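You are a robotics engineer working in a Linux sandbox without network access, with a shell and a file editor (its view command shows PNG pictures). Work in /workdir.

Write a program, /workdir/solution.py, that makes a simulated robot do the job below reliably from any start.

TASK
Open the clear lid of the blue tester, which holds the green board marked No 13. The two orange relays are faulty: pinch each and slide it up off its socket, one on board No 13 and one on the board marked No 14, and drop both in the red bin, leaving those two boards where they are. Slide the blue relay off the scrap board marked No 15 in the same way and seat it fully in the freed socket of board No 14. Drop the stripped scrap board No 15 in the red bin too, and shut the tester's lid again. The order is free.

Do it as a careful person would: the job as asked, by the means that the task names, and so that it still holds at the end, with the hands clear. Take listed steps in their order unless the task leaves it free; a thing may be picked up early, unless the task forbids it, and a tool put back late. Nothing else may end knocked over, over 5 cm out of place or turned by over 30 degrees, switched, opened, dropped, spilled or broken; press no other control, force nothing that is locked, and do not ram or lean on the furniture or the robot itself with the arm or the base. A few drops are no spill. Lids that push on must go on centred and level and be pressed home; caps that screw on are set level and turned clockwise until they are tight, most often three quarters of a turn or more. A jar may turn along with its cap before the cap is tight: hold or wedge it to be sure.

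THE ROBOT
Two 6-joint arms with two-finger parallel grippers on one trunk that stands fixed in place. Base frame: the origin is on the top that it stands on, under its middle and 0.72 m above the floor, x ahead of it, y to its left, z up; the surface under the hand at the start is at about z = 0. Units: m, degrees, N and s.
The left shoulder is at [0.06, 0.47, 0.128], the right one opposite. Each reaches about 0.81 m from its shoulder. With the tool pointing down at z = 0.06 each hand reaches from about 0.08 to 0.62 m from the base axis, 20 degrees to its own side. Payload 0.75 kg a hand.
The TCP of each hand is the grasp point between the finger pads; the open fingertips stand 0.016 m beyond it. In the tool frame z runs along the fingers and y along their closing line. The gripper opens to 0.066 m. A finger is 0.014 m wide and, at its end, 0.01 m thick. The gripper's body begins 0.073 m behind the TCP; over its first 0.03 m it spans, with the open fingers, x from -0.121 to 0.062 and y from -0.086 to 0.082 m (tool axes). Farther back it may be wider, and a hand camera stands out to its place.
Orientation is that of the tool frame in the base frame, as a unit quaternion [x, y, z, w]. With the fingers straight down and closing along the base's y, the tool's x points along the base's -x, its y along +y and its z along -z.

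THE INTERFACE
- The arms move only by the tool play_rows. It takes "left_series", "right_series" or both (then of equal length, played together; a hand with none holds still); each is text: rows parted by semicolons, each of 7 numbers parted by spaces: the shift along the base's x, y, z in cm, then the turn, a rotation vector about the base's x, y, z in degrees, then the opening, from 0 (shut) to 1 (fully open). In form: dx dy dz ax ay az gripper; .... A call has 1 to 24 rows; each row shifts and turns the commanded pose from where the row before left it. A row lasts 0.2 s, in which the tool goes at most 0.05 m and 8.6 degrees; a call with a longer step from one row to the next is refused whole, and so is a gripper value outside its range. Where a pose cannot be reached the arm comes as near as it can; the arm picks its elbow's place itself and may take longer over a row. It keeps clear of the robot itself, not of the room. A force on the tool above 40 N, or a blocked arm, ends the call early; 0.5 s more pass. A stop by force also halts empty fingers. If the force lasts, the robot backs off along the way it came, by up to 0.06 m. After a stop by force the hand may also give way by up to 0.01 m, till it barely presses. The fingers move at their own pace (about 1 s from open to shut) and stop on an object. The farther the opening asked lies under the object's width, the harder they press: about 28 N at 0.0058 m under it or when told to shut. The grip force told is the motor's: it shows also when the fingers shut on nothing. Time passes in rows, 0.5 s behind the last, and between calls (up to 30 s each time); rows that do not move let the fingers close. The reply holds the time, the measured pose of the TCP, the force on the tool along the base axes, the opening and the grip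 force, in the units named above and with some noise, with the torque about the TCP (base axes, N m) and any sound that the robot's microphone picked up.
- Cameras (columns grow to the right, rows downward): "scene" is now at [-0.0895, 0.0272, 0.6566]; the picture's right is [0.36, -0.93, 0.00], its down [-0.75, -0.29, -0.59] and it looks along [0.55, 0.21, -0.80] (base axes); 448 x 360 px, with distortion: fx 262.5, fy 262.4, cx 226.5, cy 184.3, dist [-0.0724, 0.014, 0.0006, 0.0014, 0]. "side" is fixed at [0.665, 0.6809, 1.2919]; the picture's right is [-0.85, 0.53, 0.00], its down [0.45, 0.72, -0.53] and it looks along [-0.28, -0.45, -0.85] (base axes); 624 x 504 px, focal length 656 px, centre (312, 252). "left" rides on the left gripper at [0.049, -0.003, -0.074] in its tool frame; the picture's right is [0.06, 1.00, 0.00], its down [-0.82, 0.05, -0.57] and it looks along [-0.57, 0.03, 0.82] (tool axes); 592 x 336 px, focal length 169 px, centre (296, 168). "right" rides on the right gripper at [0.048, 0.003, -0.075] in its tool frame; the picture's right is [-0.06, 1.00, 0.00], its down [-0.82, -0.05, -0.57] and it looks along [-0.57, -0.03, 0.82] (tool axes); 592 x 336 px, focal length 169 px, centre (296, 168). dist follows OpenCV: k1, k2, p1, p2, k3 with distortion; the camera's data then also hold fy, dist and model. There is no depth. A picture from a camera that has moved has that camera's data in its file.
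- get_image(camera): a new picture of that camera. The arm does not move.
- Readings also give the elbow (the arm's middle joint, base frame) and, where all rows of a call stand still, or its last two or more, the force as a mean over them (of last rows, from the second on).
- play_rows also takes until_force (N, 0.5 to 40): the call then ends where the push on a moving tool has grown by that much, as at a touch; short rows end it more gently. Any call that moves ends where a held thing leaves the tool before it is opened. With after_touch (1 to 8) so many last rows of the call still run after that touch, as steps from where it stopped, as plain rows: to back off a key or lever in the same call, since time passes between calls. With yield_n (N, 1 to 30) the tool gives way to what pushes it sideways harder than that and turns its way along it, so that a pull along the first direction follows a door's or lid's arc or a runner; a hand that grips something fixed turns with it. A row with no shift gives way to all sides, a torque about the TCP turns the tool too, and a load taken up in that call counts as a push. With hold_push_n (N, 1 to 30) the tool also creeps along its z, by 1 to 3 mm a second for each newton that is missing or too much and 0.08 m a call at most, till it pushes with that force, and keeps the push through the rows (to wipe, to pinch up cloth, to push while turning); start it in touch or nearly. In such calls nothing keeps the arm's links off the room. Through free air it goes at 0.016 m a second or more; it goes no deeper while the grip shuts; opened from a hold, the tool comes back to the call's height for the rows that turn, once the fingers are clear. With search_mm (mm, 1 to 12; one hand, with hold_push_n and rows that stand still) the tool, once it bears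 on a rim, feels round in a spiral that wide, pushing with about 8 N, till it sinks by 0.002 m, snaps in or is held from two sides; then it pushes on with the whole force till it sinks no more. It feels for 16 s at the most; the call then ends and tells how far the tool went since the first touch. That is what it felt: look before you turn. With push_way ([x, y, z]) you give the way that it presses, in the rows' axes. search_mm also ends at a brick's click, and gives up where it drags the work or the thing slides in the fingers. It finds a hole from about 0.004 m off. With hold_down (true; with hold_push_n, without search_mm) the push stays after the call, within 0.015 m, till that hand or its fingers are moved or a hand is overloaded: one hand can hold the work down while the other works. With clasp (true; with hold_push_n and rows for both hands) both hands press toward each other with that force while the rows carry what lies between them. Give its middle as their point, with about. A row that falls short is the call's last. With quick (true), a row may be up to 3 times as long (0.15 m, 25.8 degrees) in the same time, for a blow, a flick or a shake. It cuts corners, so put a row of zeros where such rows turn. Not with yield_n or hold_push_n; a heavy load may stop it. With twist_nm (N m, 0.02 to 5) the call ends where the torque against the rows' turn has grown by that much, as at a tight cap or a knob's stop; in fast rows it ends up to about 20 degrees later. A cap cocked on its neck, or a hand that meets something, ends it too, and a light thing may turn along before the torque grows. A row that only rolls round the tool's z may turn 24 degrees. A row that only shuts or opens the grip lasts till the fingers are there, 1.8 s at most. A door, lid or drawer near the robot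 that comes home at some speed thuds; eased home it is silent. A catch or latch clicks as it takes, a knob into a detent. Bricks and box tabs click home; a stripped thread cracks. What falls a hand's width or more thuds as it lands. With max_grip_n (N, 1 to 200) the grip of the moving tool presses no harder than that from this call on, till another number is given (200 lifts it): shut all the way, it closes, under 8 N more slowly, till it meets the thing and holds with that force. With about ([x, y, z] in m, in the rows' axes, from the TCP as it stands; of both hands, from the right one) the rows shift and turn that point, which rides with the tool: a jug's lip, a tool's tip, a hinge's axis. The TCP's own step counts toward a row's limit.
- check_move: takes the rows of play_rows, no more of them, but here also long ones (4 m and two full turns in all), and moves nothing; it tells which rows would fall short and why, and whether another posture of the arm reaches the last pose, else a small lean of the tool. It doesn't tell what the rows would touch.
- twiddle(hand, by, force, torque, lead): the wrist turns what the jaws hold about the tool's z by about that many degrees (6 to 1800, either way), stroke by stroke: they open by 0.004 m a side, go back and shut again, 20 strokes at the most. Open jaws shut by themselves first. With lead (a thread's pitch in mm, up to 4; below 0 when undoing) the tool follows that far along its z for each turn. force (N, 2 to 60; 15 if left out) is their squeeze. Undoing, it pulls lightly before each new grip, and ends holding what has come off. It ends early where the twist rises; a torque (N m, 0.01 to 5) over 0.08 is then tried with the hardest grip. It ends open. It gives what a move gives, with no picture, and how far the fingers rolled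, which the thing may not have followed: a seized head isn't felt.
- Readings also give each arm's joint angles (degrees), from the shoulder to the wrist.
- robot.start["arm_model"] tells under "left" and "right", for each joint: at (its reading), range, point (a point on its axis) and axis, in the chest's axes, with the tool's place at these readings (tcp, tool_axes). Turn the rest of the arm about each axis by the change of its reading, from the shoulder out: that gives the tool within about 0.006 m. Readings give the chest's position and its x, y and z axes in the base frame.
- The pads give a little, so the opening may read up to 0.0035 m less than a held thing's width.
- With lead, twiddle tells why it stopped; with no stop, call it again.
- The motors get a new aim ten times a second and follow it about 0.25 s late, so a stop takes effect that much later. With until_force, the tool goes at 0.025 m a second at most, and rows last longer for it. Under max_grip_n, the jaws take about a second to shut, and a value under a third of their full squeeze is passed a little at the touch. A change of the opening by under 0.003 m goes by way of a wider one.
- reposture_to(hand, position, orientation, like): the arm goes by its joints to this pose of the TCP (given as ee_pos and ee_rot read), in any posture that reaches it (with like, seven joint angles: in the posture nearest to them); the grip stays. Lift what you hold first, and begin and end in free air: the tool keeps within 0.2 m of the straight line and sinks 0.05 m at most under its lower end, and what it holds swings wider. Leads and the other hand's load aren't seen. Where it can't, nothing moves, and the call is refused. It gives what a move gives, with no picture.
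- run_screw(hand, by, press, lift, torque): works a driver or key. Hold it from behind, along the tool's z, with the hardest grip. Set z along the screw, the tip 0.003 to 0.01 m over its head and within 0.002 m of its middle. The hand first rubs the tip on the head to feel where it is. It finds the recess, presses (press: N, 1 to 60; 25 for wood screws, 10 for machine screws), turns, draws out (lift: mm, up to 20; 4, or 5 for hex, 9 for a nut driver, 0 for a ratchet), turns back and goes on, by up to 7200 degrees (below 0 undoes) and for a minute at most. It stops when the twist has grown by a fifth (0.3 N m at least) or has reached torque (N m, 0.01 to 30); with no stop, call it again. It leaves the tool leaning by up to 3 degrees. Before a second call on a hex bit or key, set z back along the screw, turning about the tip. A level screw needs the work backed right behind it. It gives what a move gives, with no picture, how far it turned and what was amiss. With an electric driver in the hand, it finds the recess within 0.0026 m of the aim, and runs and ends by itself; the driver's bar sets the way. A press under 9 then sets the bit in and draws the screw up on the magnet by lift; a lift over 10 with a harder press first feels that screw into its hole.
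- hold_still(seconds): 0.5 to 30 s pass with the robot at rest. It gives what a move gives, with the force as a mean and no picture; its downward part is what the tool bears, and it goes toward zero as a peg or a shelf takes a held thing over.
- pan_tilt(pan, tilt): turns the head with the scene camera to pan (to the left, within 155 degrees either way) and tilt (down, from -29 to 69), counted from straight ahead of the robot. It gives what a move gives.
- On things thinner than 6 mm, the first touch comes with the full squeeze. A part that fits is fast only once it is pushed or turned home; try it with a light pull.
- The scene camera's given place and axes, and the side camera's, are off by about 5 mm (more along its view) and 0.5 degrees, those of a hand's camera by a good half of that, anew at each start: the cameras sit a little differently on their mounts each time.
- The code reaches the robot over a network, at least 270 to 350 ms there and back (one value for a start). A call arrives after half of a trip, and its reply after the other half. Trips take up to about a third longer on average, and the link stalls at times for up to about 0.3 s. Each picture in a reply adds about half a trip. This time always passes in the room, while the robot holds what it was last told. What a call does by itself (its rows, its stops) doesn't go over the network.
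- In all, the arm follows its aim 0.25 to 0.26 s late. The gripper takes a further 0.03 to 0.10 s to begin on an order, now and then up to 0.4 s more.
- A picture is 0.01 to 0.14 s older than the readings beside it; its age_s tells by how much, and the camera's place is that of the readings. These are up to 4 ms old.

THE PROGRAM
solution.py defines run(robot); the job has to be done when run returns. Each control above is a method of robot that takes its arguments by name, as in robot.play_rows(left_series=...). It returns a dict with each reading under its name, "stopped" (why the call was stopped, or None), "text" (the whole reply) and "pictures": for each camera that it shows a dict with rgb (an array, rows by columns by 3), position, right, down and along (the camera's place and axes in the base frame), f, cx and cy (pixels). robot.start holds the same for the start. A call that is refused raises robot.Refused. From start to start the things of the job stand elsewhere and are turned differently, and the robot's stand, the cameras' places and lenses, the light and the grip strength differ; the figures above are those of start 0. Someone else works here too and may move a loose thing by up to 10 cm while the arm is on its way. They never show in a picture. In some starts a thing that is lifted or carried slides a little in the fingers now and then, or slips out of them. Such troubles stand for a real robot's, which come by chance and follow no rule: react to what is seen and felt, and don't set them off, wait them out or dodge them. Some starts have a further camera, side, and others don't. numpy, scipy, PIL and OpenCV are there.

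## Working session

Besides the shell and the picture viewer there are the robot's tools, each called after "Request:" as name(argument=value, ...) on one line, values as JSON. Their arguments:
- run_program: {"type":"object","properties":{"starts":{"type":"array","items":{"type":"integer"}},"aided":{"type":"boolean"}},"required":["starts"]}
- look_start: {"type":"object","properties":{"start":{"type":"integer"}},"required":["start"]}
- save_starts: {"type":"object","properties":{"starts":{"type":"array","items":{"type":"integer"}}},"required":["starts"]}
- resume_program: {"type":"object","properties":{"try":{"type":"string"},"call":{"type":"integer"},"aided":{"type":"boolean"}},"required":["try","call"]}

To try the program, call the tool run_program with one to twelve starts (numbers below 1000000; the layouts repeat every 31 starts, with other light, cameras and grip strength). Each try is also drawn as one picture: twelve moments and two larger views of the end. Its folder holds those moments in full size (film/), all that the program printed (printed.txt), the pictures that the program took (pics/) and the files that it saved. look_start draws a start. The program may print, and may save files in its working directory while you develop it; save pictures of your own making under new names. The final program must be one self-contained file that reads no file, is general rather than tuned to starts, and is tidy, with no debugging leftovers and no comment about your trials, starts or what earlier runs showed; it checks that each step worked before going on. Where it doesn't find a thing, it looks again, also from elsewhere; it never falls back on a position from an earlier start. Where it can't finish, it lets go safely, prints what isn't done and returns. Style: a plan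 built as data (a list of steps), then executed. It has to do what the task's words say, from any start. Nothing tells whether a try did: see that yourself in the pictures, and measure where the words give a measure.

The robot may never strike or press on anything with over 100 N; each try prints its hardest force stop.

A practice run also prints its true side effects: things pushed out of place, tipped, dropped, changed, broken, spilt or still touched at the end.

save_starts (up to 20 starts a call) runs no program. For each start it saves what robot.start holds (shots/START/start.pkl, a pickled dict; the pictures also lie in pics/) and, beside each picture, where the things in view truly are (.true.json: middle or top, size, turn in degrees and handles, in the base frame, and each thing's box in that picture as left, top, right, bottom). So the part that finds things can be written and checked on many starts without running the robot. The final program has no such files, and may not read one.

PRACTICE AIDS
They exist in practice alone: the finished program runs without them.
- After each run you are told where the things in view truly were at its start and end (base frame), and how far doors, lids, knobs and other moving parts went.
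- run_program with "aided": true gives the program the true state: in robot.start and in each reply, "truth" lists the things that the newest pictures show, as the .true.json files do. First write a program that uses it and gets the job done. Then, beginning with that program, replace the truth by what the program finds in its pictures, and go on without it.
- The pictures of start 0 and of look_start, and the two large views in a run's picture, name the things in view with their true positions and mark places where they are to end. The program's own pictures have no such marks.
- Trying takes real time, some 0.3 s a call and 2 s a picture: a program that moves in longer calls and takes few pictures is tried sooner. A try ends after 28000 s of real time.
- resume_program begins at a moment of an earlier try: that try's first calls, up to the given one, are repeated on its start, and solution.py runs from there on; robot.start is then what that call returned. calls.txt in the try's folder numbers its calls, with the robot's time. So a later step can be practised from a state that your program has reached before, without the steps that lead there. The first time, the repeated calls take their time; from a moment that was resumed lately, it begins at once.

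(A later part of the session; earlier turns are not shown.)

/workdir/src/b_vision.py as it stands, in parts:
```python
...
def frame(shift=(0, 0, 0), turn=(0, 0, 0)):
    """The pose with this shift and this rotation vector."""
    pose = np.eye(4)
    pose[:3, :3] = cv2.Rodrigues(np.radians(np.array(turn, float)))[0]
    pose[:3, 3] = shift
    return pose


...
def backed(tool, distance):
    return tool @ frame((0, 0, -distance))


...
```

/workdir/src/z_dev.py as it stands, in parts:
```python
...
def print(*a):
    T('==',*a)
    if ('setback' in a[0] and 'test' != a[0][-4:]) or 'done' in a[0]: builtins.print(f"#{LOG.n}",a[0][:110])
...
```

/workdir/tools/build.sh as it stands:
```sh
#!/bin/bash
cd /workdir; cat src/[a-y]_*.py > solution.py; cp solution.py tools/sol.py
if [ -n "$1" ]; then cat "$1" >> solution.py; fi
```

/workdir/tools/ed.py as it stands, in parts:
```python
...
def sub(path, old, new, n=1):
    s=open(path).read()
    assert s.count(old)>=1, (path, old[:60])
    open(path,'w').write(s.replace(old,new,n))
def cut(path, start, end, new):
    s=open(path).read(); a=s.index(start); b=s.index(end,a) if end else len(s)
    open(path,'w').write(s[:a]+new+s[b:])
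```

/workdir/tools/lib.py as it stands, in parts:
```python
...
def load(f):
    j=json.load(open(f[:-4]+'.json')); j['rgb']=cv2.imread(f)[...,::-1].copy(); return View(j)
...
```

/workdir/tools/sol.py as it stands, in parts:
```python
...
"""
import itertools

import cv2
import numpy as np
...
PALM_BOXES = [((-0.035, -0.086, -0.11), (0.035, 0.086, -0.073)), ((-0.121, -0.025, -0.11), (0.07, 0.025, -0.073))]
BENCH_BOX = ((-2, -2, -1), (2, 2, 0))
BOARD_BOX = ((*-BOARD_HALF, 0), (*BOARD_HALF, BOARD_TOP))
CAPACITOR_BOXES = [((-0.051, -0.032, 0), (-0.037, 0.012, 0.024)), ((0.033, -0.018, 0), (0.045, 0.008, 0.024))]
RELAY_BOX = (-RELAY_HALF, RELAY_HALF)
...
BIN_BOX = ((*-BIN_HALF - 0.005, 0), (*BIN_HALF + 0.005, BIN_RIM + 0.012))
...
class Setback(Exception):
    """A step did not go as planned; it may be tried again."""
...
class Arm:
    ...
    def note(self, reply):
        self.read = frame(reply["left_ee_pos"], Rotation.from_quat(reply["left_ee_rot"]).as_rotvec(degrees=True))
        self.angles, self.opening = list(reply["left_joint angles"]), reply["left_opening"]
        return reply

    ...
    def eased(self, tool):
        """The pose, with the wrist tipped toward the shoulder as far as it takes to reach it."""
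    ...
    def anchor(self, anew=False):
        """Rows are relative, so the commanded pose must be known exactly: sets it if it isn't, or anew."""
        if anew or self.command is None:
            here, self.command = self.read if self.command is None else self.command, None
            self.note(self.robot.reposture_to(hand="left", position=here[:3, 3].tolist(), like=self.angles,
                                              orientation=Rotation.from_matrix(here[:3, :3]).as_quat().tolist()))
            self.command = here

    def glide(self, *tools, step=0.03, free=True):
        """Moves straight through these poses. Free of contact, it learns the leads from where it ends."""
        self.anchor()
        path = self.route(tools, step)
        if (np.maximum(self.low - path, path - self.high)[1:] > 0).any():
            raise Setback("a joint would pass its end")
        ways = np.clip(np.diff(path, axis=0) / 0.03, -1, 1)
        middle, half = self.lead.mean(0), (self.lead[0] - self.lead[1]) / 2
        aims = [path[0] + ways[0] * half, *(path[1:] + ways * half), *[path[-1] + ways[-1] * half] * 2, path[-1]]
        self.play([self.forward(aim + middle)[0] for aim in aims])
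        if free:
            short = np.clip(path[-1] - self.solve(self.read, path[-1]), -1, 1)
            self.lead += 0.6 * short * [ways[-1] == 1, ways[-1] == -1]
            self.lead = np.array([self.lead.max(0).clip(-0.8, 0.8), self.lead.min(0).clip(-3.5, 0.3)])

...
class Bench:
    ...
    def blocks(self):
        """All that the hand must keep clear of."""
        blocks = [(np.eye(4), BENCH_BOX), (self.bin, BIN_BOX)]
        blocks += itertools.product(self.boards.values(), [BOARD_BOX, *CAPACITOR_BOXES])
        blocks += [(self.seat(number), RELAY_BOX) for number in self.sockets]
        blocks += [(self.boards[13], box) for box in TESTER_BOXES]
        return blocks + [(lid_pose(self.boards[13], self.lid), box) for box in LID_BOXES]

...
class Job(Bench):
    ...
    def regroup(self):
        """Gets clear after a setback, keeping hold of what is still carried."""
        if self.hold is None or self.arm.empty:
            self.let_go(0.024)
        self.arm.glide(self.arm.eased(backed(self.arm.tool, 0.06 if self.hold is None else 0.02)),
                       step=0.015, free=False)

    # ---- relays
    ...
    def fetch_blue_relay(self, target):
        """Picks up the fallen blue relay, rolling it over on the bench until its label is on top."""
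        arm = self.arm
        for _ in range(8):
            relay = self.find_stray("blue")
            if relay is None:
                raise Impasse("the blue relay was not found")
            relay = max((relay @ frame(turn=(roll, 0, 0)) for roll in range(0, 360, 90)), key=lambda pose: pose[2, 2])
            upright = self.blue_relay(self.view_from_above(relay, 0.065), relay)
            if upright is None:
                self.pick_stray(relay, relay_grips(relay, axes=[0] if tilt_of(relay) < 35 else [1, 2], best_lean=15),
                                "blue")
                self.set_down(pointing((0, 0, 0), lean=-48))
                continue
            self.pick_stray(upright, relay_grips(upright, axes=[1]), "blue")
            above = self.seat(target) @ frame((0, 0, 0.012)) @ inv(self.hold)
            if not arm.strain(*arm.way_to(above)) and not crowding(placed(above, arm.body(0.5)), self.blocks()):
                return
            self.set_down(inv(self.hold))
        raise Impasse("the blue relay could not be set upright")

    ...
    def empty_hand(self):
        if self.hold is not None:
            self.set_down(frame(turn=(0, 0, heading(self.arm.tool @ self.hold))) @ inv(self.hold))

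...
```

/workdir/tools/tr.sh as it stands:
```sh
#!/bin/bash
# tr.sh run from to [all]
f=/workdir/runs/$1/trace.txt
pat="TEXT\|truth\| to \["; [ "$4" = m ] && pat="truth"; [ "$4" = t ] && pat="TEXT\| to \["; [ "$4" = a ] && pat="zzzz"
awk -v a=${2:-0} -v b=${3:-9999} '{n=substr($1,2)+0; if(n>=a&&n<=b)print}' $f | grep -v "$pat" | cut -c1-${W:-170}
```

```bash
cd /workdir && W=260 tools/tr.sh 022_start3 95 117 a | head -50; tail -5 runs/022_start3/calls.txt | cut -c1-1500
```

```text
#96 t224  to [220.  253.6 190. ] lean 0 err [1.  0.8 1.6][-0.2 -0.2 -0.1] op 66.0
#97 t224       truth relay[0.392, 0.522, 0.069]-90.0/0 relay[0.315, 0.014, 0.019]-96.0/0 relay[0.298, 0.265, 0.018]165.0/90 circu[0.379, 0.2, 0.01]-90.0/0 circu[0.22, 0.2, 0.01]-90.0/0 circu[0.39, 0.47, 0.062]-90.0/0
#98 t227  to [231.  254.4 210. ] lean 0 err [-1.2 -0.4 -1.3][-0.2 -0.  -0. ] op 66.0
#99 t227       truth relay[0.392, 0.522, 0.069]-90.0/0 relay[0.315, 0.014, 0.019]-96.0/0 relay[0.298, 0.265, 0.018]165.0/90 circu[0.379, 0.2, 0.01]-90.0/0 circu[0.22, 0.2, 0.01]-90.0/0 circu[0.39, 0.47, 0.062]-90.0/0
#100 t231  to [291.9 268.2 124.9] lean 0 err [ 1.4 -0.7 -2.2][ 0.1  0.2 -0.2] op 66.0
#101 t231       truth relay[0.392, 0.522, 0.069]-90.0/0 relay[0.315, 0.014, 0.019]-96.0/0 relay[0.298, 0.265, 0.018]165.0/90 circu[0.379, 0.2, 0.01]-90.0/0 circu[0.22, 0.2, 0.01]-90.0/0 circu[0.39, 0.47, 0.062]-90.0/0
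#101 t231     stray [297.4 265.9  18.8][1.7 2.8 8.3]
#102 t235  to [292.4 265.9  83.8] lean 0 err [ 4.1 -2.2  3.9][-0.5 -0.6 -0. ] op 66.0
#103 t235       truth relay[0.392, 0.522, 0.069]-90.0/0 relay[0.315, 0.014, 0.019]-96.0/0 relay[0.298, 0.265, 0.018]165.0/90 circu[0.379, 0.2, 0.01]-90.0/0 circu[0.22, 0.2, 0.01]-90.0/0 circu[0.39, 0.47, 0.062]-90.0/0
#103 t235     label None
#103 t235     label None
#103 t235     label None
#103 t235     label None
#105 t244  to [301.4 262.4  92.3] lean 3 err [ 0.8 -0.4  1.5][ 0.1  0.3 -0.1] op 66.0
#107 t245       truth relay[0.392, 0.522, 0.069]-90.0/0 relay[0.315, 0.014, 0.019]-96.0/0 relay[0.298, 0.265, 0.018]165.0/90 circu[0.379, 0.2, 0.01]-90.0/0 circu[0.22, 0.2, 0.01]-90.0/0 circu[0.39, 0.47, 0.062]-90.0/0
#107 t245     present 0.94
#108 t248  to [297.2 267.   60.3] lean 7 err [ 2.  -0.5  1.4][ 0.  -0.4  0.3] op 66.0
#109 t248       truth relay[0.392, 0.522, 0.069]-90.0/0 relay[0.315, 0.014, 0.019]-96.0/0 relay[0.298, 0.265, 0.018]165.0/90 circu[0.379, 0.2, 0.01]-90.0/0 circu[0.22, 0.2, 0.01]-90.0/0 circu[0.39, 0.47, 0.062]-90.0/0
#109 t248     present 0.95
#110 t251  to [298.5 264.2  33.9] lean 8 err [ 0.3  0.3 -2.8][ 0.2  0.2 -0. ] op 66.0
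#111 t253  to [298.5 264.2  33.9] lean 8 err [ 0.2 -0.8 -0.3][-0.1 -0.   0.1] op 66.0
#113 t257  to [298.7 263.6  37.6] lean 8 err [-0.8  0.4 -0.3][ 0.1  0.2 -0. ] op 49.5
#114 t259  to [298.7 263.6  42.6] lean 8 err [ 0.4 -1.2 -1.1][ 0.1 -0.1  0.1] op 49.5
#115 t263  to [298.7 263.6  73.6] lean 8 err [1.6 0.9 0.3][ 0.  -0.  -0.2] op 49.5
#117 t272 TEXT ["left hand out of reach, approached as far as the arm can: row 2 (row 2: the arm would meet the robot's body; short by 0.017 m and 1.0 degrees)"]
#117 t272 ==   setback: the arm fell short of its aim
#117 t272 ==   setback: it found no way there; nothing moved
#117 t272 ==   setback: it found no way there; nothing moved
#117 t272 ==   setback: it found no way there; nothing moved
#117 t272 ==   setback: it found no way there; nothing moved
#117 t272 ==   setback: it found no way there; nothing moved
#117 t272 ==   setback: it found no way there; nothing moved
#117 t272 ==   setback: it found no way there; nothing moved
#117 t272 ==   setback: it found no way there; nothing moved
#117 t272 ==   setback: it found no way there; nothing moved
#117 t272 ==   setback: it found no way there; nothing moved
#117 t272 ==   setback: it found no way there; nothing moved
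#117 t272 ==   setback: it found no way there; nothing moved
#117 t272 ==   setback: it found no way there; nothing moved
#117 t272 ==   setback: it found no way there; nothing moved
#117 t272 ==   setback: it found no way there; nothing moved
#117 t272 ==   setback: it found no way there; nothing moved
#117 t272 ==   setback: it found no way there; nothing moved
#117 t272 ==   setback: it found no way there; nothing moved
#117 t272 ==   setback: it found no way there; nothing moved
#117 t272 ==   setback: it found no way there; nothing moved
#117 t272 ==   setback: it found no way there; nothing moved
#117 t272 ==   setback: it found no way there; nothing moved
#117 t272 ==   setback: it found no way there; nothing moved
#117 t272 ==   setback: it found no way there; nothing moved
113 256.9 s play_rows
114 259.0 s play_rows
115 262.9 s play_rows
116 270.5 s play_rows
117 271.7 s play_rows
```

View /workdir/runs/022_start3/film.png

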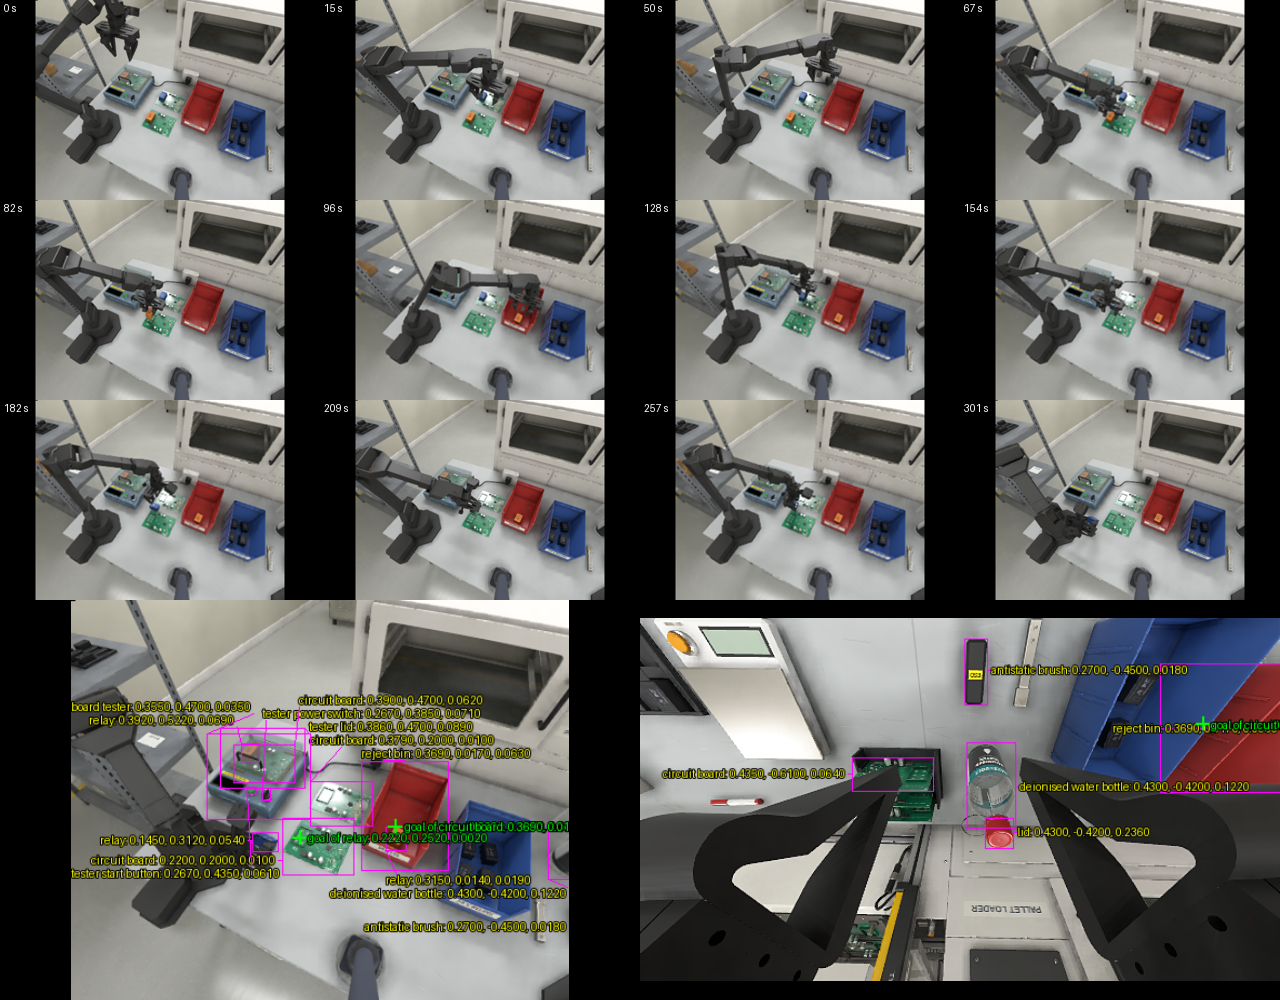

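```bash
cd /workdir && cat tools/ed.py; grep -h "setback" runs/01[89]_*/printed.txt runs/02*/printed.txt | sed 's/^#[0-9]* *//' | sort | uniq -c | sort -rn | head -20; grep -h "present" runs/02*/trace.txt | awk '{print $4}' | sort -n | uniq -c | tr '\n' ' '; python3 - <<'E'
import pickle,glob
s=pickle.load(open(sorted(glob.glob('/workdir/shots/*/start.pkl'))[0],'rb'))
print(s['arm_model']['left']['point'], s['chest position'])
E
```

```text
H,V,A,J,Z=['/workdir/src/'+n for n in('a_head.py','b_vision.py','c_arm.py','d_job.py','z_dev.py')]
def sub(path, old, new, n=1):
    s=open(path).read()
    assert s.count(old)>=1, (path, old[:60])
    open(path,'w').write(s.replace(old,new,n))
def cut(path, start, end, new):
    s=open(path).read(); a=s.index(start); b=s.index(end,a) if end else len(s)
    open(path,'w').write(s[:a]+new+s[b:])
     81 setback: it found no way there; nothing moved
     13 setback: the blue relay does not go into the socket
     12 setback: the red bin does not stay put
      2 setback: stopped in row 18 (left hand): the held thing left the tool; the commanded pose is now the measured
      1 setback: the blue relay is no longer where it was seen
      1 setback: the arm fell short of its aim
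      1 setback: stopped in row 6 (left hand): the force on the tool passed its limit at 48 N (the readings are from
      1 setback: stopped in row 16 (left hand): the held thing left the tool; the commanded pose is now the measured
      1 setback: stopped in row 15 (left hand): the held thing left the tool; the commanded pose is now the measured
      1 setback: stopped in row 14 (left hand): the held thing left the tool; the commanded pose is now the measured
      1 setback: stopped in row 10 (left hand): the held thing left the tool; the commanded pose is now the measured
      1 setback: stopped in row 1 (left hand): the held thing left the tool; the commanded pose is now the measured 
      1 0.00       1 0.88       3 0.89       3 0.91       6 0.92       3 0.93      12 0.94      11 0.95      12 0.96       3 0.97 [[0.06, 0.47, -0.048], [0.06, 0.47, 0.0], [0.06, 0.47, 0.0], [0.0299, 0.4912, 0.3037], [0.1719, 0.3911, 0.4027], [0.2429, 0.341, 0.4522], [0.2423, 0.3415, 0.3475]] [0.0001, 0.0001, 0.128]
```

```bash
cd /workdir && cat > /tmp/e1.py <<'E'
from ed import *
sub(H,"import itertools\n","import itertools\nfrom contextlib import suppress\n")
sub(H,"BENCH_BOX = ((-2, -2, -1), (2, 2, 0))\n","BENCH_BOX = ((-2, -2, -1), (2, 2, 0))\nSHOULDER_BOX = ((-0.2, -0.1, -0.13), (0.1, 0.1, 0.06))\n")
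cut(A,'''            here, self.command = self.read if self.command is None else self.command, None''','''    def glide(''','''            here = self.read if self.command is None else self.command
            with suppress(self.robot.Refused):
                self.note(self.robot.reposture_to(hand="left", position=here[:3, 3].tolist(), like=self.angles,
                                                  orientation=Rotation.from_matrix(here[:3, :3]).as_quat().tolist()))
            self.command = here

''')
sub(J,"blocks = [(np.eye(4), BENCH_BOX), (self.bin, BIN_BOX)]","blocks = [(np.eye(4), BENCH_BOX), (frame(self.arm.points[1]), SHOULDER_BOX), (self.bin, BIN_BOX)]")
sub(J,'''        self.arm.glide(self.arm.eased(backed(self.arm.tool, 0.06 if self.hold is None else 0.02)),
                       step=0.015, free=False)
''','''        with suppress(Setback):
            self.arm.glide(self.arm.eased(backed(self.arm.tool, 0.06 if self.hold is None else 0.02)),
                           step=0.015, free=False)
''')
sub(J,'''            if relay is None:
                raise Setback("the blue relay's label does not show")
''','''            if relay is None:
                self.empty_hand()
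                raise Setback("the blue relay's label does not show")
''')
E
tools/py /tmp/e1.py && tools/build.sh src/z_dev.py && grep -l "does not go into" runs/02*/printed.txt; grep -l "passed its limit" runs/0[12]*/printed.txt | tail -3
```

```text
runs/020_start10/printed.txt
runs/020_start58/printed.txt
runs/013_start17/printed.txt
runs/014_start12/printed.txt
runs/020_start10/printed.txt
```

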